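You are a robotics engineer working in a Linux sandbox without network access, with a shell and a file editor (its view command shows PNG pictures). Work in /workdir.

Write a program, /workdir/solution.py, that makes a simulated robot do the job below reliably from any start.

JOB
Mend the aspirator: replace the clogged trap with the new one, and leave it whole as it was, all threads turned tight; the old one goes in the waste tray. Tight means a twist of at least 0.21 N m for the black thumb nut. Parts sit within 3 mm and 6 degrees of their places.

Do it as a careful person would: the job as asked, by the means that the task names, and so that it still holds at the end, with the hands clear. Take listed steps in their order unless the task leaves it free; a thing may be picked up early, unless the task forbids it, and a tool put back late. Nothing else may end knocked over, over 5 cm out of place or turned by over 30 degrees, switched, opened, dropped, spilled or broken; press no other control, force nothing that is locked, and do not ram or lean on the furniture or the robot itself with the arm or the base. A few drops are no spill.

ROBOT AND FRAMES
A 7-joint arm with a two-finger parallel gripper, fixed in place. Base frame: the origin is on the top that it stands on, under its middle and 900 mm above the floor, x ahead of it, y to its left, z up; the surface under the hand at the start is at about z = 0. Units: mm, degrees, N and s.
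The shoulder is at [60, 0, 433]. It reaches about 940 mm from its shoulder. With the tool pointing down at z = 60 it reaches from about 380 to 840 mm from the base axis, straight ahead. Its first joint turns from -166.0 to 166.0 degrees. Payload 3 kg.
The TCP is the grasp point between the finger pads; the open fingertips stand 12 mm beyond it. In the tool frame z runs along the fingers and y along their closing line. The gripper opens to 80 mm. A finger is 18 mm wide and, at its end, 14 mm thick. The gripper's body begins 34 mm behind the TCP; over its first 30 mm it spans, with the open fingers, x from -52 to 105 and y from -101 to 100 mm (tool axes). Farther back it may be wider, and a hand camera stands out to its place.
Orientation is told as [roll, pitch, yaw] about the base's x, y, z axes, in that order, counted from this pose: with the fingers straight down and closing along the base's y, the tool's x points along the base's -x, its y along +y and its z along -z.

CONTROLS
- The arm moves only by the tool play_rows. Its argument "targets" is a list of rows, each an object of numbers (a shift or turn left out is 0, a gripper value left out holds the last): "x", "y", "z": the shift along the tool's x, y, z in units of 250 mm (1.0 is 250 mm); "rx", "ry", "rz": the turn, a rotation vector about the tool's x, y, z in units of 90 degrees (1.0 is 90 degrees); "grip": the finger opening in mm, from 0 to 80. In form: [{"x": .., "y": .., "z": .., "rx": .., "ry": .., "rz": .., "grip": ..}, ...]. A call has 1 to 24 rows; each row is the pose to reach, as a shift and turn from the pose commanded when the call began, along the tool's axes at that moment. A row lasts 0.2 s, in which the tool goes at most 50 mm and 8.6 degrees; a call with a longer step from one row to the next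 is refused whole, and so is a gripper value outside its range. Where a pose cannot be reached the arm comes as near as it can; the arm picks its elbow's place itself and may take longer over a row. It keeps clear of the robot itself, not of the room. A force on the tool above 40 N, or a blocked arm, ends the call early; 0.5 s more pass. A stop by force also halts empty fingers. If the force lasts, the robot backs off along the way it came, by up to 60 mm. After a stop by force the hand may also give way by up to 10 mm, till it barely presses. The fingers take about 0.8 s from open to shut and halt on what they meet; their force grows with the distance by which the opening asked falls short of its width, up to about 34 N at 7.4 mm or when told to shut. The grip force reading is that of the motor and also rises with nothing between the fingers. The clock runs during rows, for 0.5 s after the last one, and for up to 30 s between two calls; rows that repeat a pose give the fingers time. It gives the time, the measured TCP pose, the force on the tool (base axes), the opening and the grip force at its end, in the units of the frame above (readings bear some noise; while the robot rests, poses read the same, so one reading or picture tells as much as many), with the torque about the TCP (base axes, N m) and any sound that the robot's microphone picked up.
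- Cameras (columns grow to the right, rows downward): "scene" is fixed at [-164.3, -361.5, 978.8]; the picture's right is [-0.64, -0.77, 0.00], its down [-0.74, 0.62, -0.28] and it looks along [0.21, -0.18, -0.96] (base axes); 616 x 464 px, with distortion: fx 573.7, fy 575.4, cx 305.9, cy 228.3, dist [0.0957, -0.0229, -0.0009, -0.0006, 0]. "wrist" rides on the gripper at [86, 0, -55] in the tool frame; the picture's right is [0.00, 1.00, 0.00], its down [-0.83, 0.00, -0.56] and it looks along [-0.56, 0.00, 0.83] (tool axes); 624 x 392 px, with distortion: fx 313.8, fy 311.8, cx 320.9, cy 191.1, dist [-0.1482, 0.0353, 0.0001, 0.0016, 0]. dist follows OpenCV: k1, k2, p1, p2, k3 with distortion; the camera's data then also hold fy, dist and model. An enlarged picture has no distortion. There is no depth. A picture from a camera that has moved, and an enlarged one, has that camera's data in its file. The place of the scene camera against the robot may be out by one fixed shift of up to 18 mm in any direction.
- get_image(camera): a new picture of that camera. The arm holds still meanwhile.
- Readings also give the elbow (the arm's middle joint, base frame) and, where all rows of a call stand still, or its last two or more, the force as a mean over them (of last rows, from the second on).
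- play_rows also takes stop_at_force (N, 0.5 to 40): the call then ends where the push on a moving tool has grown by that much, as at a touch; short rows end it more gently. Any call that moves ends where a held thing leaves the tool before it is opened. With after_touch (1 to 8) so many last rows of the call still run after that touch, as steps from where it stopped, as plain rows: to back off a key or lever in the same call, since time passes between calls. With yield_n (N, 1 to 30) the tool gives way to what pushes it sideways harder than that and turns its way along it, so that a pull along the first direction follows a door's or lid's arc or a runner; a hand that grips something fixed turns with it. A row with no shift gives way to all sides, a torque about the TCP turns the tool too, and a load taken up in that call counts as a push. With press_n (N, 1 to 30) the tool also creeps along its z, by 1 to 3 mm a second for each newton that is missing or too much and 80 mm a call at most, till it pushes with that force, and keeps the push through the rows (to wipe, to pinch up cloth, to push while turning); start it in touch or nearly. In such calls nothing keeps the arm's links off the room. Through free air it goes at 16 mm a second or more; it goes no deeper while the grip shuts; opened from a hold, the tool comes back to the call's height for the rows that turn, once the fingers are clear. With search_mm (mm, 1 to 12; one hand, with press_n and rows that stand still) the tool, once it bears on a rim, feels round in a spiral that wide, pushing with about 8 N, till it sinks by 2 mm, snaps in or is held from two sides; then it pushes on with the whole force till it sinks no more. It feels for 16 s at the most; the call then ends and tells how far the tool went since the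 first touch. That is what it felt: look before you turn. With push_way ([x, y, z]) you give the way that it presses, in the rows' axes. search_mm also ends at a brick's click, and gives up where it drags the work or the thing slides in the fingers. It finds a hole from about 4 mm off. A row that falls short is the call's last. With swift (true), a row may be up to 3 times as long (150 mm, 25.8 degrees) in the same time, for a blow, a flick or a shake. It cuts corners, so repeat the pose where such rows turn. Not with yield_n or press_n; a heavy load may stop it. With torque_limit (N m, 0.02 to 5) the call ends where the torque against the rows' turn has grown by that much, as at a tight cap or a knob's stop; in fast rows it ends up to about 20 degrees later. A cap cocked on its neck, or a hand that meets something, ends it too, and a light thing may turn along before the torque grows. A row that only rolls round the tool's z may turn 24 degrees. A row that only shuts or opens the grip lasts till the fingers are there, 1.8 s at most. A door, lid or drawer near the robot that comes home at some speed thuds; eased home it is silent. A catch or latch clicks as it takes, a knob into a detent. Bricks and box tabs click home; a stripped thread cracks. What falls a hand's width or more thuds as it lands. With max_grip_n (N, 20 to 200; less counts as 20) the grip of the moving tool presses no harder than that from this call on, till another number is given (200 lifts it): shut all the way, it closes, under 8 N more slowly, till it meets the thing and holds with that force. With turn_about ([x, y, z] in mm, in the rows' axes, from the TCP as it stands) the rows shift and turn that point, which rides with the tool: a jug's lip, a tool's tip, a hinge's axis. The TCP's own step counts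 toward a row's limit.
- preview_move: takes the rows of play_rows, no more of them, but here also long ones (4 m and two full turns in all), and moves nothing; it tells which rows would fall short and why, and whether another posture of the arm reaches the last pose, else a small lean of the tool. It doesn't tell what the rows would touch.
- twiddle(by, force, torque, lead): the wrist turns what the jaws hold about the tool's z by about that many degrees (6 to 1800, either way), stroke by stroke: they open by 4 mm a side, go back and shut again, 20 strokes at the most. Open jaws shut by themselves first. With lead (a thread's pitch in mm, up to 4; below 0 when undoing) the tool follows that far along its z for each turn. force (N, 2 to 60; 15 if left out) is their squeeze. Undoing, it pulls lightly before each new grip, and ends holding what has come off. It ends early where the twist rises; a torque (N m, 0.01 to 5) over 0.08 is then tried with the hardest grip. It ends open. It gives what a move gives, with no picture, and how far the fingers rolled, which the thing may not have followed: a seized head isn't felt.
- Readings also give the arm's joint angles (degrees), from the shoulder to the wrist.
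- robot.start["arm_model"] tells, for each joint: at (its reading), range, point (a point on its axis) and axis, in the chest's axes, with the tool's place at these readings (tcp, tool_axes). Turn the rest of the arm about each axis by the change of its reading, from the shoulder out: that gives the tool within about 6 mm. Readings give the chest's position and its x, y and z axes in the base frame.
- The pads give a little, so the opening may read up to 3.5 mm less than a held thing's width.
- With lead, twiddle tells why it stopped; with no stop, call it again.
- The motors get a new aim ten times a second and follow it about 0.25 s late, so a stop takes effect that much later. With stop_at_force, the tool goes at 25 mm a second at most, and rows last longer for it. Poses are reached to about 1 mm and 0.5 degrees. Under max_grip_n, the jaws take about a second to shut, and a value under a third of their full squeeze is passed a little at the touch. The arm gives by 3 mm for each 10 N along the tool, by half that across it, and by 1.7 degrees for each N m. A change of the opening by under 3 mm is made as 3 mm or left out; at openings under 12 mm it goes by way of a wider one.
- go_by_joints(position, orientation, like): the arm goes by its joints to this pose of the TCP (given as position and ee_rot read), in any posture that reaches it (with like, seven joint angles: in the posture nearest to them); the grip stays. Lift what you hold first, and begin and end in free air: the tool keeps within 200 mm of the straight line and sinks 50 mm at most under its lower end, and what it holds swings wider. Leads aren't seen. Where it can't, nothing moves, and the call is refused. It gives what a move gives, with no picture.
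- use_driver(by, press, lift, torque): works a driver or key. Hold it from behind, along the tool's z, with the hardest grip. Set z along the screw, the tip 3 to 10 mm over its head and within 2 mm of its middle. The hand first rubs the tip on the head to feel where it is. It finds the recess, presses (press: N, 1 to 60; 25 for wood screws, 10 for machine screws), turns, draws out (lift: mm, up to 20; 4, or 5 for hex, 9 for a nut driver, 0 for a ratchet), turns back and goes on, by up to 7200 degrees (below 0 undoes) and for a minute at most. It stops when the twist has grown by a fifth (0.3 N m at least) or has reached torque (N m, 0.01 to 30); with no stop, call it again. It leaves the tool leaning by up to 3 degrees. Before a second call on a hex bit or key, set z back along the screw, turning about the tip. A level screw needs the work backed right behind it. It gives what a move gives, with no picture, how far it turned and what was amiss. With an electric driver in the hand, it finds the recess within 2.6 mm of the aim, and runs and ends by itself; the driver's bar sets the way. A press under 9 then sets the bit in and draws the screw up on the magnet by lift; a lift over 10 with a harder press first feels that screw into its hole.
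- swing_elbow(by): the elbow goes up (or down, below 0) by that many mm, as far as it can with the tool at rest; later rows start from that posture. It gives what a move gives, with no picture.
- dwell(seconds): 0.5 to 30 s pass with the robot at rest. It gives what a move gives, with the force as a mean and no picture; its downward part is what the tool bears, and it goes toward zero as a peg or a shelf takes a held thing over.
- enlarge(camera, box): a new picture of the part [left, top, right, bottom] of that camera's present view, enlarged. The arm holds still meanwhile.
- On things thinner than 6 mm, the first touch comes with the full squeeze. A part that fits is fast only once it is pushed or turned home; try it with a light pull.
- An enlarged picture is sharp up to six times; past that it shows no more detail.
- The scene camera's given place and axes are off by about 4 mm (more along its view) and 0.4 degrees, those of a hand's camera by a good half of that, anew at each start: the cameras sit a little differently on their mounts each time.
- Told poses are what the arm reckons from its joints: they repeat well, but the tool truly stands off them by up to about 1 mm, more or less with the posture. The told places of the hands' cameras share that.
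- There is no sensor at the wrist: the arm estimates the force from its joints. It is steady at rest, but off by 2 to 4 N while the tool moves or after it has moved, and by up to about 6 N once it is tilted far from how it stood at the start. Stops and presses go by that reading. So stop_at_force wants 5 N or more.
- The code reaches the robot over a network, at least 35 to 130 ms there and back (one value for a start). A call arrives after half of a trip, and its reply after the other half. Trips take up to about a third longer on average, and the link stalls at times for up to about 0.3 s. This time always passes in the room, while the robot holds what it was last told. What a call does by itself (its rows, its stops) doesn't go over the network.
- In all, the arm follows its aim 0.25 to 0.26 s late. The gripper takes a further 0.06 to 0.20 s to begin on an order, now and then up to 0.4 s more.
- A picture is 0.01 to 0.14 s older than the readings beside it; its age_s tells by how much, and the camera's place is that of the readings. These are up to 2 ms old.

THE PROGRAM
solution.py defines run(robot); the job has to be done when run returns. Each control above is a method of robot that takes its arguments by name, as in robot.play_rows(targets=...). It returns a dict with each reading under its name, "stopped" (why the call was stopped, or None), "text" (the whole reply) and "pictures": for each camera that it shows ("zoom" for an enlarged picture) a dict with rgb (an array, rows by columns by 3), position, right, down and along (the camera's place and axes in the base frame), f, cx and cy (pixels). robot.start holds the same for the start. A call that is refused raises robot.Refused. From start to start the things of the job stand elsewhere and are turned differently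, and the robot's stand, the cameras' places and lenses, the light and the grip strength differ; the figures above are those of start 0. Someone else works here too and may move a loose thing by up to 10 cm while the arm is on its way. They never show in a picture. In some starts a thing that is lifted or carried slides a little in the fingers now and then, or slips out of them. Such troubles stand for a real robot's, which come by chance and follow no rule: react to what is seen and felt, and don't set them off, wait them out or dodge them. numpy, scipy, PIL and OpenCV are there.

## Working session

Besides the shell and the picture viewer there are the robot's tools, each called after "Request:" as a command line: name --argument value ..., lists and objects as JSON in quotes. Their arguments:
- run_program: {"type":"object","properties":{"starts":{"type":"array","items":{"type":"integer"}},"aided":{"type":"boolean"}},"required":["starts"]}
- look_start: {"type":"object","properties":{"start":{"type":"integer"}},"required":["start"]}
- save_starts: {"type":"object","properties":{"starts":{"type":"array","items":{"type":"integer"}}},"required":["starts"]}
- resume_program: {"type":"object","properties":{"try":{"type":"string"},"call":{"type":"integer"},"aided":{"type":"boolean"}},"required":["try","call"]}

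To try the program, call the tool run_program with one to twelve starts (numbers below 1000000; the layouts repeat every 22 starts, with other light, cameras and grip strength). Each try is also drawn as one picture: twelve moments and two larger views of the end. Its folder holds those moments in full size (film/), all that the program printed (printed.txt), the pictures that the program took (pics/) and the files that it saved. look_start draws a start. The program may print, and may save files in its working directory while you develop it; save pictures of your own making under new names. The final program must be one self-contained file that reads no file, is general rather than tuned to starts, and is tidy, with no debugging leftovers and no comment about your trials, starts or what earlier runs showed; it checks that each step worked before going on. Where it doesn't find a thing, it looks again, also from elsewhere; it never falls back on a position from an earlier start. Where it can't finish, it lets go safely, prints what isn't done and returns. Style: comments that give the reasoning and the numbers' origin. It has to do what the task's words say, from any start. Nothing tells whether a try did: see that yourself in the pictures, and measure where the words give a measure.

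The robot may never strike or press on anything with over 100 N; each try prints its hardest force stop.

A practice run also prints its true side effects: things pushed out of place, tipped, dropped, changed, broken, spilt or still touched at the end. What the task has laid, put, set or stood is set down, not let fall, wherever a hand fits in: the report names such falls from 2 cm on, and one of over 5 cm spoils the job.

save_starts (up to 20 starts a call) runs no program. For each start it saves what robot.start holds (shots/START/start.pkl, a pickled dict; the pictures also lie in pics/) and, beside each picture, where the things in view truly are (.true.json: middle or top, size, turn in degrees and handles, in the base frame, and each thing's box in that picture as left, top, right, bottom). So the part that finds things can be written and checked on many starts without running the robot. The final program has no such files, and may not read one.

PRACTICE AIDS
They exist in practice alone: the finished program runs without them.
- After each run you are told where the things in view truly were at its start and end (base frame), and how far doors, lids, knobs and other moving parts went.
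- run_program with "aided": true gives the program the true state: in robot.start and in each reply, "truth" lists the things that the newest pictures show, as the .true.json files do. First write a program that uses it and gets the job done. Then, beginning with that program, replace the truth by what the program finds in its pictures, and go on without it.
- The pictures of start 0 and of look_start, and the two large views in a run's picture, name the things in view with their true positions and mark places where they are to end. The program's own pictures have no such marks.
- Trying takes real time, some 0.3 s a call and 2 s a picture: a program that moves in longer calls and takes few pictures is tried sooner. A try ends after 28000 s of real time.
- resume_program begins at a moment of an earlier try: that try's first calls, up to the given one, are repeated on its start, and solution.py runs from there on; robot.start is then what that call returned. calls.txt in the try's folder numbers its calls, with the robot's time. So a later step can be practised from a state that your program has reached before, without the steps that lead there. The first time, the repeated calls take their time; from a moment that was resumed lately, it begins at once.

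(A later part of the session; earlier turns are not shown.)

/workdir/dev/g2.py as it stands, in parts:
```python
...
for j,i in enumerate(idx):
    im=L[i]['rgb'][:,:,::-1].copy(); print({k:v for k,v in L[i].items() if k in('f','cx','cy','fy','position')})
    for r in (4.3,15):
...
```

View /workdir/dev/t.png

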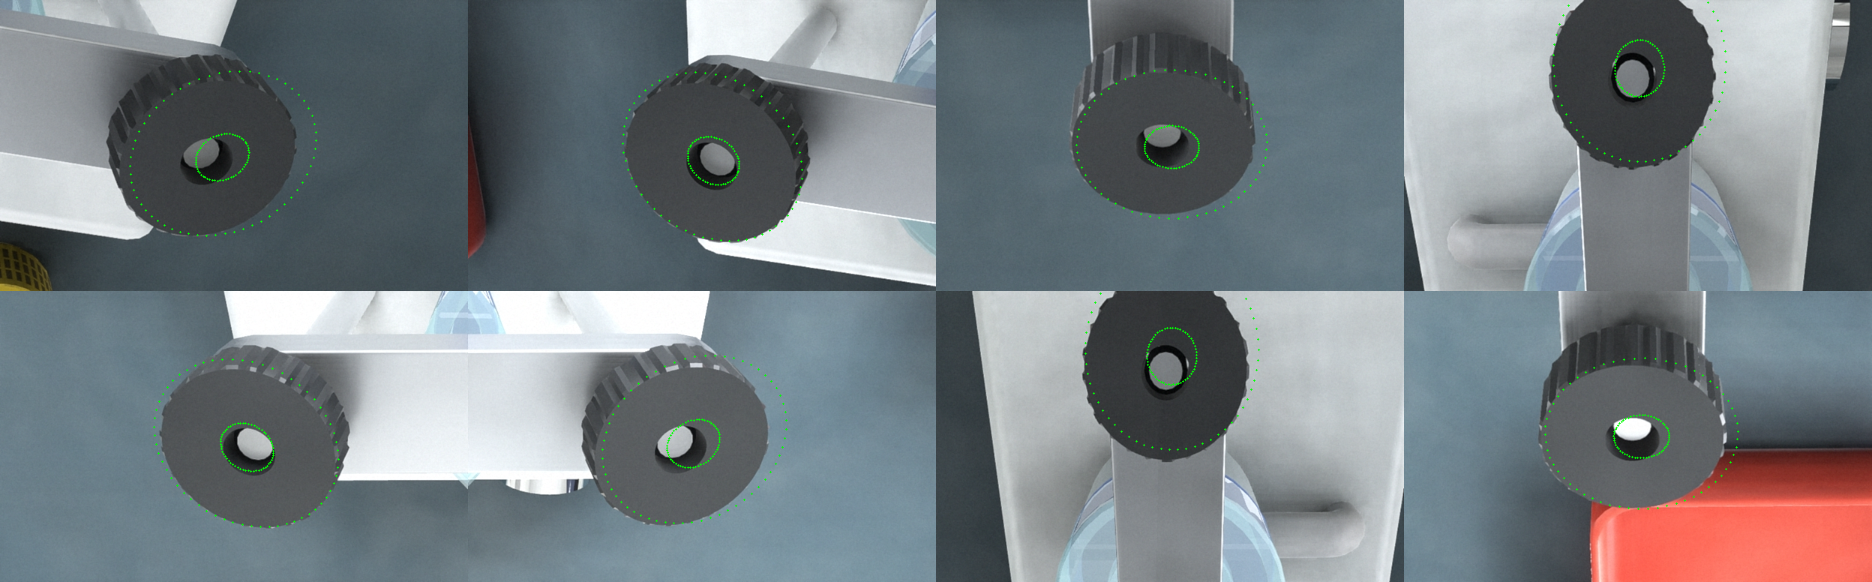

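```bash
cd /workdir; cat > src/a_head.py <<'E'
"""Change the aspirator's trap.

The stack is taken apart (two thumb nuts, clamp bar, dome, baffle) and laid on the board, the
clogged trap is set in the waste tray, and the stack is rebuilt round the new trap in the order
of the leaflet. Every part is found by fitting its outline to pictures of the hand camera: where
it lies, how it sits in the fingers, and whether it is home. Units: mm, degrees, N.
"""
import cv2
import numpy as np
from scipy.optimize import least_squares
from scipy.spatial.transform import Rotation

UP = np.array([0.0, 0.0, 1.0])


class Trouble(Exception):
    """A step could not be done; the text says what is left undone."""


# ---------------------------------------------------------------------------------- geometry

def turn(axis, angle):
    """Rotation matrix about a unit axis."""
    return Rotation.from_rotvec(np.asarray(axis, float) * angle, degrees=True).as_matrix()


def rot_z(angle):
    return turn(UP, angle)


def wrap(angle):
    return (angle + 180.0) % 360.0 - 180.0


def heading(v):
    return float(np.degrees(np.arctan2(v[1], v[0])))


def unit(v):
    return v / np.linalg.norm(v, axis=-1, keepdims=True)


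def angle_between(a, b):
    return float(np.degrees(np.arccos(np.clip(unit(a) @ unit(b), -1, 1))))


def apart(a, b):
    """Distance seen from above."""
    return float(np.hypot(a[0] - b[0], a[1] - b[1]))


def at_height(p, z):
    return np.array([p[0], p[1], z], float)


class Pose:
    """A frame: origin p, axes in the columns of R."""

    def __init__(self, p, R=np.eye(3)):
        self.p, self.R = np.array(p, float), np.array(R, float)

    def __matmul__(self, other):
        return Pose(self.to_world(other.p), self.R @ other.R)

    def inverse(self):
        return Pose(-self.R.T @ self.p, self.R.T)

    def to_world(self, points):
        return np.asarray(points, float) @ self.R.T + self.p

    def to_local(self, points):
        return (np.asarray(points, float) - self.p) @ self.R

    def shifted(self, by):
        return Pose(self.p + by, self.R)

    @property
    def yaw(self):
        return heading(self.R[:, 0])

    @property
    def tilt(self):
        return angle_between(self.R[:, 2], UP)

E
cat > src/c_vision.py <<'E'

# ------------------------------------------------------------------------------------ vision

class View:
    """A picture with its camera. mount corrects the told camera: a shift and a turn in its own
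    axes. hand, the tool's pose and the jaws' opening, tells what the fingers hide."""

    def __init__(self, picture, mount=np.zeros(6), hand=None):
        self.picture, self.hand = picture, hand
        self.rgb = np.asarray(picture["rgb"], np.float32)
        self.focal = np.array([picture["f"], picture.get("fy", picture["f"])])
        self.centre = np.array([picture["cx"], picture["cy"]])
        self.dist = np.asarray(picture.get("dist", np.zeros(5)), float)
        self.size = np.array(self.rgb.shape[1::-1])
        self.fields = {}
        self.set_mount(mount)

    def set_mount(self, mount):
        axes = np.stack([self.picture[k] for k in ("right", "down", "along")], axis=1)
        fix = Pose(mount[:3], Rotation.from_rotvec(mount[3:], degrees=True).as_matrix())
        self.camera = Pose(self.picture["position"], axes) @ fix

    def project(self, points):
        q = self.camera.to_local(points)
        xy = q[..., :2] / np.maximum(q[..., 2:], 1.0)
        if self.dist.any():
            k1, k2, p1, p2, k3 = self.dist
            x, y = xy[..., 0], xy[..., 1]
            r2 = np.minimum(x * x + y * y, 3.0)  # the polynomial only holds inside the picture
            gain = 1 + r2 * (k1 + r2 * (k2 + r2 * k3))
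            xy = np.stack([x * gain + 2 * p1 * x * y + p2 * (r2 + 2 * x * x),
                           y * gain + p1 * (r2 + 2 * y * y) + 2 * p2 * x * y], axis=-1)
        return xy * self.focal + self.centre

    def on_level(self, pixel, z):
        """The point at height z that a pixel shows."""
        xy = ((np.asarray(pixel, float) - self.centre) / self.focal).reshape(1, 1, 2)
        ray = self.camera.R @ np.append(cv2.undistortPoints(xy, np.eye(3), self.dist), 1.0)
        return self.camera.p + ray * (z - self.camera.p[2]) / ray[2]

    def scale(self, point):
        """Pixels per mm at a point."""
        return self.focal[0] / max(self.camera.to_local(point)[2], 20.0)

    def shows(self, pixels, margin=2):
        return np.all((pixels >= margin) & (pixels <= self.size - 1 - margin), axis=-1)

    def read(self, image, pixels):
        """Nearest values of an image of this view; zero outside."""
        i = np.rint(np.clip(pixels, 0, self.size - 1)).astype(np.intp)
        values = image[i[..., 1], i[..., 0]]
        values[~self.shows(pixels)] = 0
        return values

    def colours(self, points):
        if "colour" not in self.fields:
            self.fields["colour"] = cv2.GaussianBlur(self.rgb, (0, 0), 1.2)
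        return self.read(self.fields["colour"], self.project(points))

    def edge_field(self, blur):
        """Edges as complex numbers: twice their direction as the angle, so that light-to-dark
        equals dark-to-light, and a length that saturates at 1 well above the picture's grain."""
        blur = max(0.8, round(blur * 2) / 2)
        if blur not in self.fields:
            smooth = cv2.GaussianBlur(self.rgb, (0, 0), blur)
            gx = cv2.Sobel(smooth, cv2.CV_32F, 1, 0, scale=0.125)
            gy = cv2.Sobel(smooth, cv2.CV_32F, 0, 1, scale=0.125)
            xx, yy, xy = (gx * gx).sum(2), (gy * gy).sum(2), (gx * gy).sum(2)
            grain = max(9 * np.percentile(xx + yy, 35), 2.0 / blur ** 2)
            self.fields[blur] = ((xx - yy + 2j * xy) / (xx + yy + grain)).astype(np.complex64)
        return self.fields[blur]

    def normals(self, points, tangents):
        """Pixels of outline points and the unit normals of the outline there."""
        pixels = self.project(points)
        along = unit(self.project(points + 0.1 * tangents) - pixels + 1e-9)
        return pixels, along[..., ::-1] * [1, -1]

    def nearest_edges(self, pixels, normals, reach):
        """Along each normal the best edge within reach pixels, and how clear it is (0 to 1)."""
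        if "sharp" not in self.fields:
            self.fields["sharp"] = cv2.GaussianBlur(self.rgb, (0, 0), 1.0)
        steps = np.arange(-reach - 2, reach + 3)
        path = (pixels[:, None] + steps[:, None] * normals[:, None]).astype(np.float32)
        line = cv2.remap(self.fields["sharp"], path[..., 0], path[..., 1], cv2.INTER_LINEAR,
                         borderMode=cv2.BORDER_REPLICATE)
        slope = np.linalg.norm(line[:, 2:] - line[:, :-2], axis=2)
        before, here, after = slope[:, :-2], slope[:, 1:-1], slope[:, 2:]
        peaks = np.where((here >= before) & (here >= after), here, 0)
        best = np.argmax(np.sqrt(peaks) * np.exp(-(steps[2:-2] / reach) ** 2), axis=1)
        a, b, c, peak = (v[np.arange(len(pixels)), best] for v in (before, here, after, peaks))
        offset = steps[2:-2][best] + np.clip(0.5 * (a - c) / np.minimum(a - 2 * b + c, -1e-6), -1, 1)
        return pixels + offset[:, None] * normals, peak / np.hypot(peak, 8.0)


def visible_outline(view, shape, pose):
    """Points and tangents (in the shape's frame) of the edges that neither the shape itself nor
    the fingers hide."""
    eye = pose.to_local(view.camera.p)
    points, tangents = shape.outline(eye)
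    sight = points[:, None] + np.r_[1.5:12:1.5, 12:90:3][:, None] * unit(eye - points)[:, None]
    hidden = shape.contains(sight)
    if view.hand is not None:
        tool, opening = view.hand
        q = tool.to_local(pose.to_world(sight))
        out = np.abs(q[..., 1]) - opening / 2
        hidden |= (np.abs(q[..., 0]) < 11) & (q[..., 2] < 13) & (out > -1) & (out < 28)
    keep = ~hidden.any(axis=1) & view.shows(view.project(pose.to_world(points)), -20)
    return points[keep], tangents[keep]


def edge_match(view, points, tangents, shifts, blur):
    """For each shift of an outline, how well the picture's edges run along it (at most 1)."""
    if len(points) < 12:
        return np.zeros(len(shifts))
    normals = view.normals(points, tangents)[1]
    wanted = (normals[:, 0] - 1j * normals[:, 1]) ** 2
    found = view.read(view.edge_field(blur), view.project(points + shifts[:, None]))
    return (found * wanted.astype(np.complex64)).real.mean(axis=1)


def match(view, shape, pose):
    """The quality of a fit: the edge match at a blur of a quarter millimetre."""
    points, tangents = visible_outline(view, shape, pose)
    return float(edge_match(view, pose.to_world(points), tangents @ pose.R.T, np.zeros((1, 3)),
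                            0.25 * view.scale(pose.p))[0])


def nudged(pose, frame, move):
    """The pose shifted along and turned about the axes of frame."""
    spin = Rotation.from_rotvec(frame.R @ move[3:], degrees=True).as_matrix()
    return Pose(frame.p + spin @ (pose.p - frame.p) + frame.R @ move[:3], spin @ pose.R)


def lattice(spans, step):
    """All combinations of whole steps within plus and minus each span."""
    axes = [np.arange(-int(s / step), int(s / step) + 1) * step for s in spans]
    return np.stack(np.meshgrid(*axes, indexing="ij"), axis=-1).reshape(-1, len(spans))


def search(view, shape, pose, frame, spans, step, keep=1):
    """The best (match, pose) pairs on a lattice: shifts and turns of up to spans in frame."""
    shifts = lattice(spans[:3], step) @ frame.R.T
    found = []
    for spin in lattice(spans[3:], np.degrees(1.4 * step / shape.radius)):
        trial = nudged(pose, frame, np.r_[0, 0, 0, spin])
        points, tangents = visible_outline(view, shape, trial)
        scores = edge_match(view, trial.to_world(points), tangents @ trial.R.T, shifts,
                            0.5 * step * view.scale(pose.p))
        found += [(scores[i], trial.shifted(shifts[i])) for i in np.argsort(-scores)[:keep]]
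    return sorted(found, key=lambda f: -f[0])[:keep]


def refine(view, shape, pose, frame, play, reach=1.0):
    """Pull the outline onto the nearest edges. play gives, for the six moves in frame, how far
    each may be expected to go (0: not at all)."""
    play = np.asarray(play, float)
    free = play > 0
    move = np.zeros(6)
    scale = view.scale(pose.p)
    for width in (reach, 0.6 * reach, 0.4 * reach):
        now = nudged(pose, frame, move)
        points, tangents = visible_outline(view, shape, now)
        if len(points) < 12:
            break
        pixels, normals = view.normals(now.to_world(points), tangents @ now.R.T)
        edges, clear = view.nearest_edges(pixels, normals, max(2, int(round(width * scale))))
        clear *= view.shows(pixels)

        def misfit(values):
            trial = np.zeros(6)
            trial[free] = values
            off = ((view.project(nudged(pose, frame, trial).to_world(points)) - edges) * normals).sum(1)
            tolerance = max(0.6, 0.25 * width * scale)
            return np.r_[clear * np.sign(off) * np.sqrt(np.log1p((off / tolerance) ** 2)), values / play[free]]

        move[free] = least_squares(misfit, move[free], max_nfev=12).x
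    return nudged(pose, frame, move)


def fit(view, shape, pose, frame, spans, play, step=0.8):
    """Search, then refine the few best finds: returns the pose and its quality."""
    fits = [refine(view, shape, start, frame, play, 1.3 * step)
            for _, start in search(view, shape, pose, frame, spans, step, keep=4)]
    qualities = [match(view, shape, f) for f in fits]
    return fits[int(np.argmax(qualities))], max(qualities)

E
cat > src/b_shapes.py <<'E'

# ------------------------------------------------------------------------------------ shapes

def circle(radius, z, count, centre=(0.0, 0.0), start=0.0, sweep=360.0):
    """Points and tangents of a level circle or arc."""
    a = np.radians(start + (np.arange(count) + 0.5) * sweep / count)
    cos, sin, zero = np.cos(a), np.sin(a), np.zeros(count)
    return (np.stack([centre[0] + radius * cos, centre[1] + radius * sin, zero + z], axis=1),
            np.stack([-sin, cos, zero], axis=1))


def line(a, b, count):
    a, b = np.array(a, float), np.array(b, float)
    return a + ((np.arange(count) + 0.5) / count)[:, None] * (b - a), np.tile(unit(b - a), (count, 1))


def joined(curves):
    return np.vstack([c[0] for c in curves]), np.vstack([c[1] for c in curves])


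class Round:
    """A turned part, its origin in the middle of its foot: solid drums (radius, from z, to z)
    and the circles (radius, z) that show as edges."""

    def __init__(self, drums, circles):
        self.drums, self.circles = drums, circles
        self.radius = max(d[0] for d in drums)
        self.height = max(d[2] for d in drums)

    def outline(self, eye):
        curves = [circle(r, z, int(24 + 1.2 * r)) for r, z in self.circles]
        for r, low, high in self.drums:
            distance = np.hypot(eye[0], eye[1])
            if high - low > 8 and distance > 1.5 * r:
                for side in (-1, 1):
                    a = np.arctan2(eye[1], eye[0]) + side * np.arccos(r / distance)
                    x, y = r * np.cos(a), r * np.sin(a)
                    curves.append(line((x, y, low + 1), (x, y, high - 2), int((high - low) / 3)))
        return joined(curves)

    def contains(self, points):
        r, z = np.hypot(points[..., 0], points[..., 1]), points[..., 2]
        return np.any([(r < radius - 0.4) & (z > low + 0.3) & (z < high - 0.3)
                       for radius, low, high in self.drums], axis=0)


class Bar:
    """The clamp bar: 136 x 24 x 10 with round ends and a hole for each stud."""
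    radius, height = 68.0, 10.0

    def outline(self, eye):
        curves = []
        for z in (0.0, self.height):
            for side in (-1, 1):
                curves += [line((-56, 12 * side, z), (56, 12 * side, z), 24),
                           circle(12, z, 10, (56 * side, 0), -90 * side, 180)]
        top = self.height if eye[2] > 0 else 0.0
        return joined(curves + [circle(4.8, top, 24, (54 * side, 0)) for side in (-1, 1)])

    def contains(self, points):
        r = np.hypot(np.maximum(np.abs(points[..., 0]) - 56, 0), points[..., 1])
        return (r < 11.6) & (points[..., 2] > 0.3) & (points[..., 2] < self.height - 0.3)


NUT = Round([(14.8, 0, 16)], [(14.8, 16), (4.3, 16), (14.8, 0), (4.3, 0)])
BAR = Bar()
DOME = Round([(29, 0, 28)], [(29, 27), (29, 0)])
BAFFLE = Round([(23, 0, 9), (29, 9, 12), (13, 12, 31)], [(29, 11.5), (12.5, 31), (13, 12)])
TRAP = Round([(22, 0, 30), (6, 30, 63)], [(22, 30), (18, 30), (22, 0), (5.5, 63)])
HOUSING = Round([(29, 0, 50)], [(29, 50), (24, 50)])

E
cat > dev/vis.py <<'E'
import pickle,sys,time
for f in ('a_head','b_shapes','c_vision'): exec(open(f'src/{f}.py').read())
def mk(e,mount=np.zeros(6)):
    return View(e,mount,(Pose(*e['tool']),e['width'] or 80))
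def draw(view,items,tag=''):
    im=np.zeros((392,624,3),np.uint8); a=view.rgb[:392,:624,::-1].astype(np.uint8); im[:a.shape[0],:a.shape[1]]=a
    for shape,pose in items:
        for u in view.project(pose.to_world(visible_outline(view,shape,pose)[0])): cv2.circle(im,tuple(int(v) for v in (u*8).round()),9,(0,0,255),-1,cv2.LINE_AA,3)
    cv2.putText(im,tag,(4,14),0,0.5,(0,255,255),1); return im
def sheet(T,cols=3,name='dev/t.png',s=1):
    T=list(T)
    while len(T)%cols: T.append(np.zeros_like(T[0]))
    m=np.vstack([np.hstack(T[r:r+cols]) for r in range(0,len(T),cols)])
    cv2.imwrite(name,m if s==1 else cv2.resize(m,None,fx=s,fy=s,interpolation=cv2.INTER_AREA))
np.set_printoptions(suppress=True,precision=2,linewidth=160)
E
cat > dev/g3.py <<'E'
exec(open('dev/vis.py').read())
L=pickle.load(open('runs/008_start4/log.pkl','rb'))
idx=[1,2,4,5,7,8,10,11]; N=[np.array([481,212,141.]),np.array([390,154,141.])]
V=[];pts=[]
for j,i in enumerate(idx):
    v=mk(L[i]); t=time.time(); p=Pose(N[j%2]); q,s=fit(v,NUT,p,p,[7,7,0,0,0,0],[3,3,3,0,0,0]); print(q.p-p.p,round(s,2),round(time.time()-t,2)); V.append(v); pts.append(v.project(q.p+[0,0,16]))
def res(x):
    r=[]
    for j,v in enumerate(V):
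        v.set_mount(x[:6]); P=np.array([*x[6+2*(j%2):8+2*(j%2)],157]); r.append((v.project(P)-pts[j])/v.scale(P)/0.2)
    return np.concatenate(r+[x[:3]/2.5,x[3:6]/0.25])
s=least_squares(res,[0]*6+[481,212,390,154]); print(s.x,(res(s.x)[:16]*0.2)); cal=s.x[:6]
c=(s.x[6:8]+s.x[8:10])/2; print(c,np.linalg.norm(s.x[6:8]-s.x[8:10])); pickle.dump((cal,s.x),open('dev/cal4.pkl','wb'))
E
python3 dev/g3.py
```

```text
[ 0.39 -2.7  -2.95] 0.66 0.12
[ 0.3  -3.71 -4.97] 0.69 0.11
[ 4.17  0.76 -5.22] 0.65 0.11
[ 2.61  0.07 -5.27] 0.7 0.1
[-0.17  3.57 -5.07] 0.69 0.1
[-1.94  3.08 -5.62] 0.76 0.1
[-3.14 -0.51 -5.2 ] 0.71 0.1
[-4.38 -0.97 -4.53] 0.62 0.11
[  1.29  -0.62   0.01   0.11  -0.01  -0.01 479.75 211.09 390.7  154.57] [-0.13  0.15 -0.07  0.04  0.11 -0.    0.07 -0.06  0.    0.08 -0.04  0.02  0.   -0.09  0.06 -0.13]
[435.23 182.83] 105.4764453346663
```

```bash
cd /workdir; cat > dev/g3.py <<'E'
exec(open('dev/vis.py').read())
import json
D=[];TR=[]
for s_ in range(40):
    t=json.load(open(f'shots/{s_}/pics/000_scene.true.json'))['things']; n=[np.array(x['centre']) for x in t if 'nut' in x['name']]; D.append(np.linalg.norm(n[0]-n[1]))
    t={x['name']:x for x in t}
    if 'suction waste' in t: TR.append(rot_z(-t['clamp bar']['yaw'])@(np.array(t['suction waste']['top'])-t['clamp bar']['centre']))
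print(np.mean(D),np.mean(TR,0),np.std(TR,0))
L=pickle.load(open('runs/008_start4/log.pkl','rb')); M=pickle.load(open('runs/009_start4/log.pkl','rb'))
idx=[1,2,4,5,7,8,10,11]; N=[np.array([481,212,141.]),np.array([390,154,141.])]
V=[];pts=[]
for j,i in enumerate(idx):
    v=mk(L[i]); p=Pose(N[j%2]); q,s=fit(v,NUT,p,p,[7,7,0,0,0,0],[3,3,3,0,0,0]); V.append(v); pts.append(v.project(q.p+[0,0,16]))
def res(x):
    r=[]
    for j,v in enumerate(V):
        v.set_mount(x[:6]); P=np.array([*x[6:8],157])+rot_z(x[8])@[54*(2*(j%2)-1),0,0]; r.append((v.project(P)-pts[j])/v.scale(P)/0.2)
    return np.concatenate(r+[x[:3]/2.5,x[3:6]/0.25])
s=least_squares(res,[0]*6+[435,183,-148]); print(s.x,(res(s.x)[:16]*0.2)); cal=s.x[:6]; c=s.x[6:8]
pickle.dump((cal,s.x),open('dev/cal4.pkl','wb'))
def dims(views,circles,c,tag,free_c=False,reach=(1.0,.6,.4)):
    # fit each circle's r and z (and a common centre)
    x=np.r_[np.ravel(circles),c].astype(float); x0=x.copy()
    for w in reach:
        obs=[]
        for v in views:
            for k in range(len(circles)):
                P,T=circle(x[2*k],x[2*k+1],80,x[-2:]); 
                if circles[k][0]<0: pass
                px,n=v.normals(P,T); e,cl=v.nearest_edges(px,n,max(2,int(w*v.scale(P[0])))); obs.append((v,k,e,n,cl*v.shows(px)))
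        def r(x): return np.concatenate([cl*((v.project(circle(x[2*k],x[2*k+1],80,x[-2:])[0])-e)*n).sum(1) for v,k,e,n,cl in obs]+[(x[-2:]-c)*(0.1 if free_c else 30),(x-x0)[:-2]*0.1])
        x=least_squares(r,x,loss='cauchy',f_scale=0.8).x
    print(tag,x,np.median(np.abs(r(x))).round(2))
m=lambda e: mk(e,cal)
for k in (0,1): dims([m(L[i]) for i in idx[k::2]],[(4.3,157),(14.8,157)],c+(rot_z(s.x[8])@[54*(2*k-1),0,0])[:2],'nut',True)
dims([m(L[47]),m(L[48])],[(29,100),(24,100)],c,'housing',True,(2,1,.6,.4))
dims([m(L[47]),m(L[48])],[(5.8,116.5),(4.8,117.5)],c,'stem')
dims([m(L[41]),m(L[36])],[(29,102.5)],c,'flange',True)
dims([m(L[41]),m(L[36])],[(12.5,121.5)],c,'knob')
dims([m(L[34])],[(29,130)],c,'dome')
dims([m(L[25])],[(2.8,153),(4.8,141)],c+(rot_z(s.x[8])@[-54,0,0])[:2],'stud')
dims([m(L[26])],[(2.8,153),(4.8,141)],c+(rot_z(s.x[8])@[54,0,0])[:2],'stud')
print([(i,p.get('tag')) for i,p in enumerate(M) if 'tag' in p])
T=[]
for e,sh,p in ((L[34],DOME,[*c,103]),(L[39],DOME,[599,326,8]),(L[45],BAFFLE,[639,263,8]),(L[41],BAFFLE,[*c,91]),(L[17],NUT,[501,342,8]),(L[48],TRAP,[*c,54.5]),(L[32],BAR,[579,397,8]),([e for e in M if e.get('tag')=='new'][0],TRAP,[552,104,8]),(L[47],HOUSING,[*c,50])):
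    v=m(e); p=Pose(p,rot_z(-148)); q,sc=fit(v,sh,p,p,[5,5,0,0,0,3*(sh is BAR)],[3,3,0,0,0,3*(sh is BAR)]); print(q.p,q.yaw,round(sc,2)); T.append(draw(v,[(sh,q)]))
sheet(T)
E
python3 dev/g3.py
```

```text
108.08070406099576 [ 225.02   49.8  -124.  ] [0.46 0.96 0.  ]
[   1.35    0.02   -3.76    0.1    -0.01   -0.02  435.23  182.82 -147.59] [-0.12  0.15 -0.09  0.03  0.11  0.    0.07 -0.07 -0.02  0.08 -0.04  0.03  0.01 -0.09  0.08 -0.13]
nut [  4.34 157.04  14.55 157.05 480.78 211.67] 0.4
nut [  4.31 157.05  14.53 157.09 389.65 153.87] 0.52
housing [ 28.48  99.41  23.89  99.46 435.37 182.65] 0.12
stem [  5.52 117.49   5.52 117.5  435.35 182.66] 0.25
flange [ 29.43 101.81 434.8  183.42] 0.58
knob [ 13.01 121.21 434.92 183.46] 0.3
dome [ 28.94 129.86 435.47 182.83] 0.19
stud [  2.99 153.41   4.84 140.94 480.91 211.76] 0.29
stud [  2.98 153.21   4.64 140.35 389.64 153.99] 0.3
[(1, 'old open'), (2, 'held old'), (9, 'new'), (10, 'held new'), (11, 'held new'), (13, 'new in'), (14, 'held baffle'), (16, 'baffle in'), (17, 'held dome'), (19, 'dome in'), (20, 'held bar'), (22, 'bar in'), (23, 'held nut'), (29, 'held nut')]
[435.53 182.82 103.  ] -148.0 0.8
[598.65 326.88   8.  ] -148.0 0.96
[638.74 263.     8.  ] -148.0 0.82
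[434.85 183.77  91.  ] -148.0 0.71
[500.32 342.09   8.  ] -148.0 0.73
[435.41 182.61  54.5 ] -148.0 0.46
[579.43 396.73   8.  ] -147.66564624700635 0.9
[551.79 103.99   8.  ] -148.0 0.79
[435.99 182.77  50.  ] -148.0 0.59
```

View /workdir/dev/t.png

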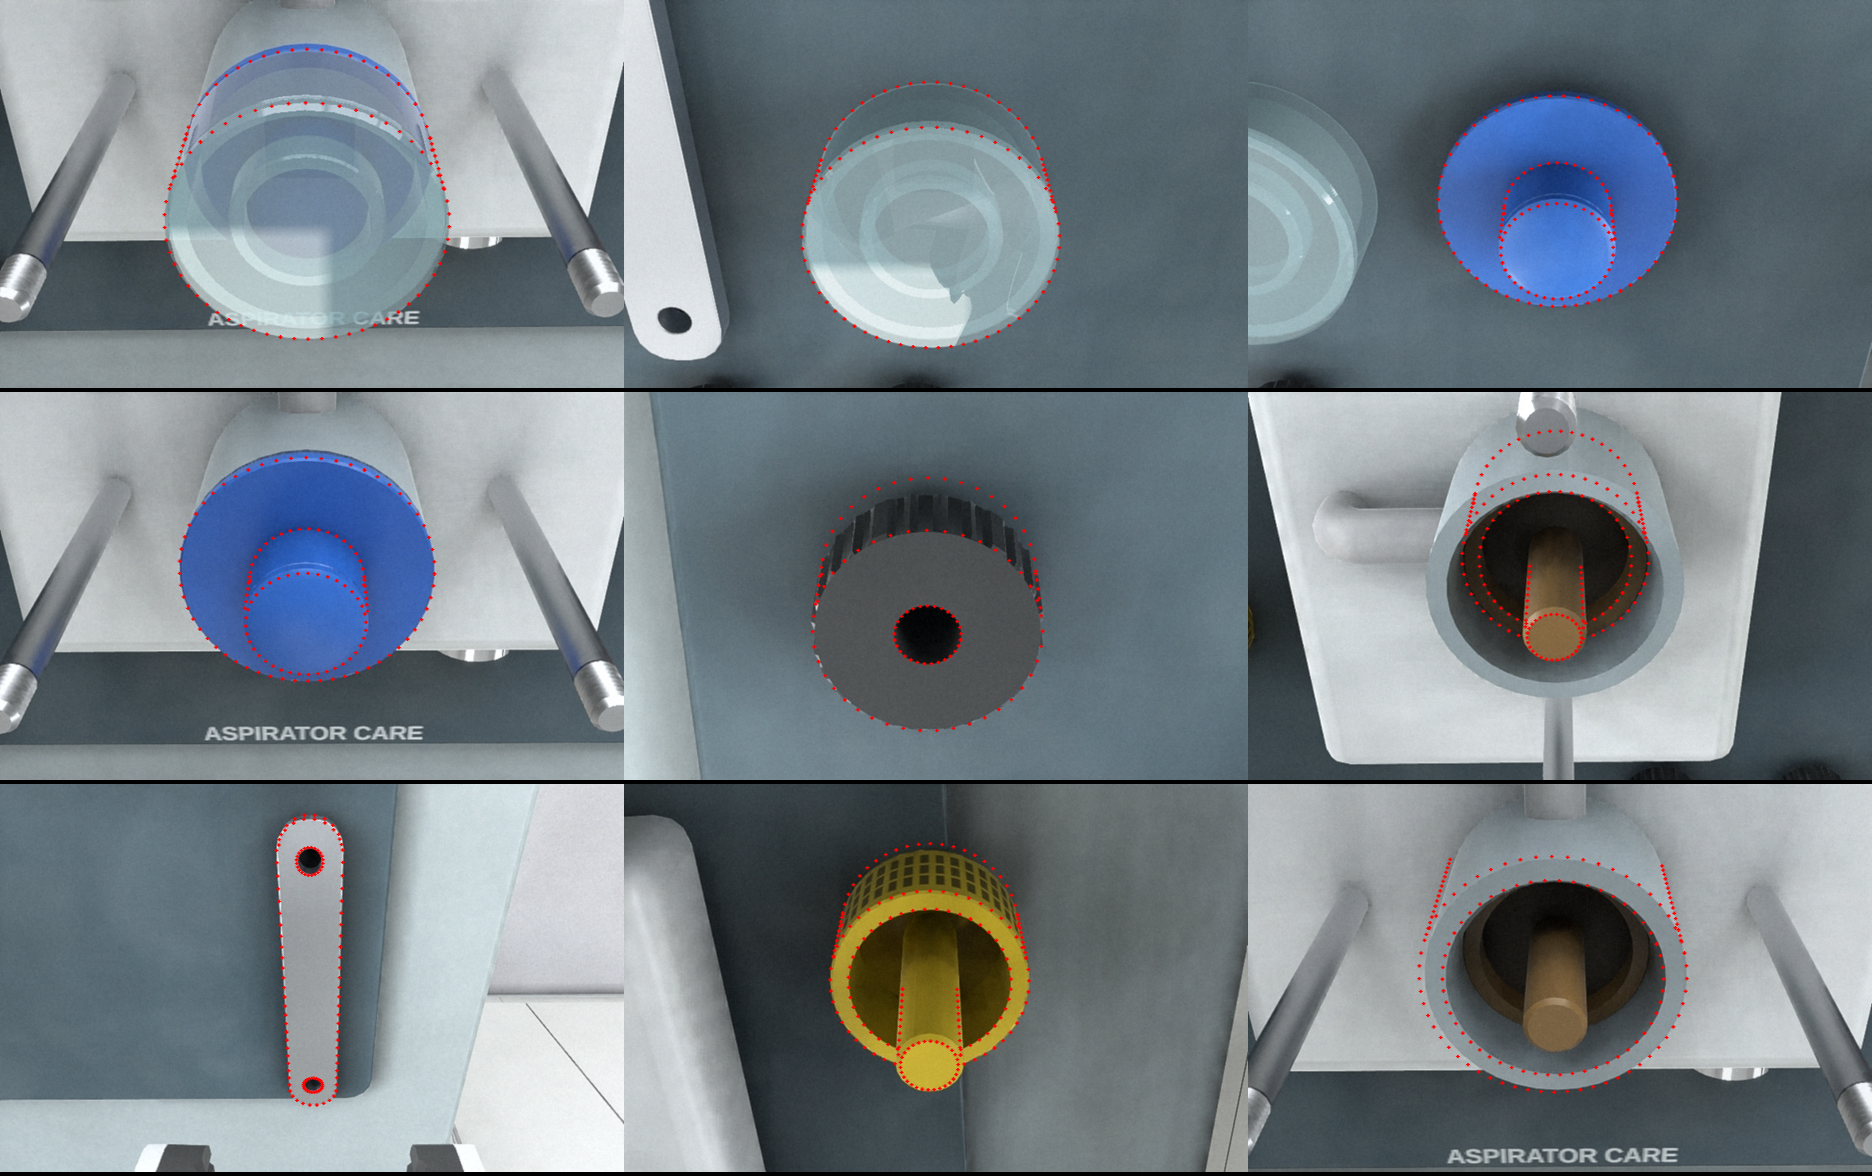

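```bash
cd /workdir && ls -la . src dev runs && cat src/a_head.py src/b_shapes.py
```

```text
.:
total 44
drwxr-xr-x  8 agent agent 4096 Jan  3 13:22 .
drwxr-xr-x 22 root  root  4096 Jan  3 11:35 ..
drwxr-xr-x  2 agent agent 4096 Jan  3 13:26 dev
drwxr-xr-x  2 agent agent 4096 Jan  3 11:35 pics
drwxr-xr-x 13 agent agent 4096 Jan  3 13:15 runs
drwxr-xr-x 42 agent agent 4096 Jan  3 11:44 shots
-rw-r--r--  1 agent agent 6543 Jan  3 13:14 solution.py
drwxr-xr-x  2 agent agent 4096 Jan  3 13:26 src
drwxr-xr-x  3 agent agent 4096 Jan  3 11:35 start0

dev:
total 14800
drwxr-xr-x 2 agent agent    4096 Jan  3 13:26 .
drwxr-xr-x 8 agent agent    4096 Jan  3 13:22 ..
-rw-r--r-- 1 agent agent     300 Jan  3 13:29 cal4.pkl
-rw-r--r-- 1 agent agent     929 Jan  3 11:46 e1.py
-rw-r--r-- 1 agent agent    1458 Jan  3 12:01 e2.py
-rw-r--r-- 1 agent agent    1443 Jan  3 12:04 e3.py
-rw-r--r-- 1 agent agent    3299 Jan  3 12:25 e4.py
-rw-r--r-- 1 agent agent    3604 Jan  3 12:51 e5.py
-rw-r--r-- 1 agent agent    1666 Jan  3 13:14 e6.py
-rw-r--r-- 1 agent agent    2511 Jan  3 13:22 g1.py
-rw-r--r-- 1 agent agent     572 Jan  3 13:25 g2.py
-rw-r--r-- 1 agent agent    3077 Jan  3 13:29 g3.py
-rw-r--r-- 1 agent agent    1824 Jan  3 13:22 geo.py
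-rw-r--r-- 1 agent agent    3156 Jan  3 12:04 lib0.py
-rw-r--r-- 1 agent agent    4877 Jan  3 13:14 lib1.py
-rw-r--r-- 1 agent agent     560 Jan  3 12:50 logtile.py
-rw-r--r-- 1 agent agent 2473498 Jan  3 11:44 m0.png
-rw-r--r-- 1 agent agent 2534340 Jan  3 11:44 m1.png
-rw-r--r-- 1 agent agent 2534102 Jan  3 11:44 m2.png
-rw-r--r-- 1 agent agent 1622431 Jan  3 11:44 m3.png
-rw-r--r-- 1 agent agent     925 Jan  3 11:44 mont.py
-rw-r--r-- 1 agent agent 2947235 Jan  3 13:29 t.png
-rw-r--r-- 1 agent agent 2951975 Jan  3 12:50 t1.png
-rw-r--r-- 1 agent agent     501 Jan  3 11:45 tile.py
-rw-r--r-- 1 agent agent     924 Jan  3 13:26 vis.py

runs:
total 52
drwxr-xr-x 13 agent agent 4096 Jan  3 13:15 .
drwxr-xr-x  8 agent agent 4096 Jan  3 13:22 ..
drwxr-xr-x  3 agent agent 4096 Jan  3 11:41 002_start1
drwxr-xr-x  4 agent agent 4096 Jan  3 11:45 004_start1
drwxr-xr-x  4 agent agent 4096 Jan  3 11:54 005_start1
drwxr-xr-x  4 agent agent 4096 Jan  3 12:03 006_start4
drwxr-xr-x  4 agent agent 4096 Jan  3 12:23 007_start1
drwxr-xr-x  4 agent agent 4096 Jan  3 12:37 008_start4
drwxr-xr-x  4 agent agent 4096 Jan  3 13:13 009_start4
drwxr-xr-x  4 agent agent 4096 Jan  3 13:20 010_start0
drwxr-xr-x  4 agent agent 4096 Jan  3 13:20 010_start3
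drwxr-xr-x  4 agent agent 4096 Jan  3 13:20 010_start6
drwxr-xr-x  4 agent agent 4096 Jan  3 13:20 010_start9

src:
total 28
drwxr-xr-x 2 agent agent 4096 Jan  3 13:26 .
drwxr-xr-x 8 agent agent 4096 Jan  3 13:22 ..
-rw-r--r-- 1 agent agent 2195 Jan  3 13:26 a_head.py
-rw-r--r-- 1 agent agent 3044 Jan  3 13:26 b_shapes.py
-rw-r--r-- 1 agent agent 9360 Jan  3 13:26 c_vision.py
"""Change the aspirator's trap.

The stack is taken apart (two thumb nuts, clamp bar, dome, baffle) and laid on the board, the
clogged trap is set in the waste tray, and the stack is rebuilt round the new trap in the order
of the leaflet. Every part is found by fitting its outline to pictures of the hand camera: where
it lies, how it sits in the fingers, and whether it is home. Units: mm, degrees, N.
"""
import cv2
import numpy as np
from scipy.optimize import least_squares
from scipy.spatial.transform import Rotation

UP = np.array([0.0, 0.0, 1.0])


class Trouble(Exception):
    """A step could not be done; the text says what is left undone."""


# ---------------------------------------------------------------------------------- geometry

def turn(axis, angle):
    """Rotation matrix about a unit axis."""
    return Rotation.from_rotvec(np.asarray(axis, float) * angle, degrees=True).as_matrix()


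def rot_z(angle):
    return turn(UP, angle)


def wrap(angle):
    return (angle + 180.0) % 360.0 - 180.0


def heading(v):
    return float(np.degrees(np.arctan2(v[1], v[0])))


def unit(v):
    return v / np.linalg.norm(v, axis=-1, keepdims=True)


def angle_between(a, b):
    return float(np.degrees(np.arccos(np.clip(unit(a) @ unit(b), -1, 1))))


def apart(a, b):
    """Distance seen from above."""
    return float(np.hypot(a[0] - b[0], a[1] - b[1]))


def at_height(p, z):
    return np.array([p[0], p[1], z], float)


class Pose:
    """A frame: origin p, axes in the columns of R."""

    def __init__(self, p, R=np.eye(3)):
        self.p, self.R = np.array(p, float), np.array(R, float)

    def __matmul__(self, other):
        return Pose(self.to_world(other.p), self.R @ other.R)

    def inverse(self):
        return Pose(-self.R.T @ self.p, self.R.T)

    def to_world(self, points):
        return np.asarray(points, float) @ self.R.T + self.p

    def to_local(self, points):
        return (np.asarray(points, float) - self.p) @ self.R

    def shifted(self, by):
        return Pose(self.p + by, self.R)

    @property
    def yaw(self):
        return heading(self.R[:, 0])

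    @property
    def tilt(self):
        return angle_between(self.R[:, 2], UP)


# ------------------------------------------------------------------------------------ shapes

def circle(radius, z, count, centre=(0.0, 0.0), start=0.0, sweep=360.0):
    """Points and tangents of a level circle or arc."""
    a = np.radians(start + (np.arange(count) + 0.5) * sweep / count)
    cos, sin, zero = np.cos(a), np.sin(a), np.zeros(count)
    return (np.stack([centre[0] + radius * cos, centre[1] + radius * sin, zero + z], axis=1),
            np.stack([-sin, cos, zero], axis=1))


def line(a, b, count):
    a, b = np.array(a, float), np.array(b, float)
    return a + ((np.arange(count) + 0.5) / count)[:, None] * (b - a), np.tile(unit(b - a), (count, 1))


def joined(curves):
    return np.vstack([c[0] for c in curves]), np.vstack([c[1] for c in curves])


class Round:
    """A turned part, its origin in the middle of its foot: solid drums (radius, from z, to z)
    and the circles (radius, z) that show as edges."""

    def __init__(self, drums, circles):
        self.drums, self.circles = drums, circles
        self.radius = max(d[0] for d in drums)
        self.height = max(d[2] for d in drums)

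    def outline(self, eye):
        curves = [circle(r, z, int(24 + 1.2 * r)) for r, z in self.circles]
        for r, low, high in self.drums:
            distance = np.hypot(eye[0], eye[1])
            if high - low > 8 and distance > 1.5 * r:
                for side in (-1, 1):
                    a = np.arctan2(eye[1], eye[0]) + side * np.arccos(r / distance)
                    x, y = r * np.cos(a), r * np.sin(a)
                    curves.append(line((x, y, low + 1), (x, y, high - 2), int((high - low) / 3)))
        return joined(curves)

    def contains(self, points):
        r, z = np.hypot(points[..., 0], points[..., 1]), points[..., 2]
        return np.any([(r < radius - 0.4) & (z > low + 0.3) & (z < high - 0.3)
                       for radius, low, high in self.drums], axis=0)


class Bar:
    """The clamp bar: 136 x 24 x 10 with round ends and a hole for each stud."""
    radius, height = 68.0, 10.0

    def outline(self, eye):
        curves = []
        for z in (0.0, self.height):
            for side in (-1, 1):
                curves += [line((-56, 12 * side, z), (56, 12 * side, z), 24),
                           circle(12, z, 10, (56 * side, 0), -90 * side, 180)]
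        top = self.height if eye[2] > 0 else 0.0
        return joined(curves + [circle(4.8, top, 24, (54 * side, 0)) for side in (-1, 1)])

    def contains(self, points):
        r = np.hypot(np.maximum(np.abs(points[..., 0]) - 56, 0), points[..., 1])
        return (r < 11.6) & (points[..., 2] > 0.3) & (points[..., 2] < self.height - 0.3)


NUT = Round([(14.8, 0, 16)], [(14.8, 16), (4.3, 16), (14.8, 0), (4.3, 0)])
BAR = Bar()
DOME = Round([(29, 0, 28)], [(29, 27), (29, 0)])
BAFFLE = Round([(23, 0, 9), (29, 9, 12), (13, 12, 31)], [(29, 11.5), (12.5, 31), (13, 12)])
TRAP = Round([(22, 0, 30), (6, 30, 63)], [(22, 30), (18, 30), (22, 0), (5.5, 63)])
HOUSING = Round([(29, 0, 50)], [(29, 50), (24, 50)])
```

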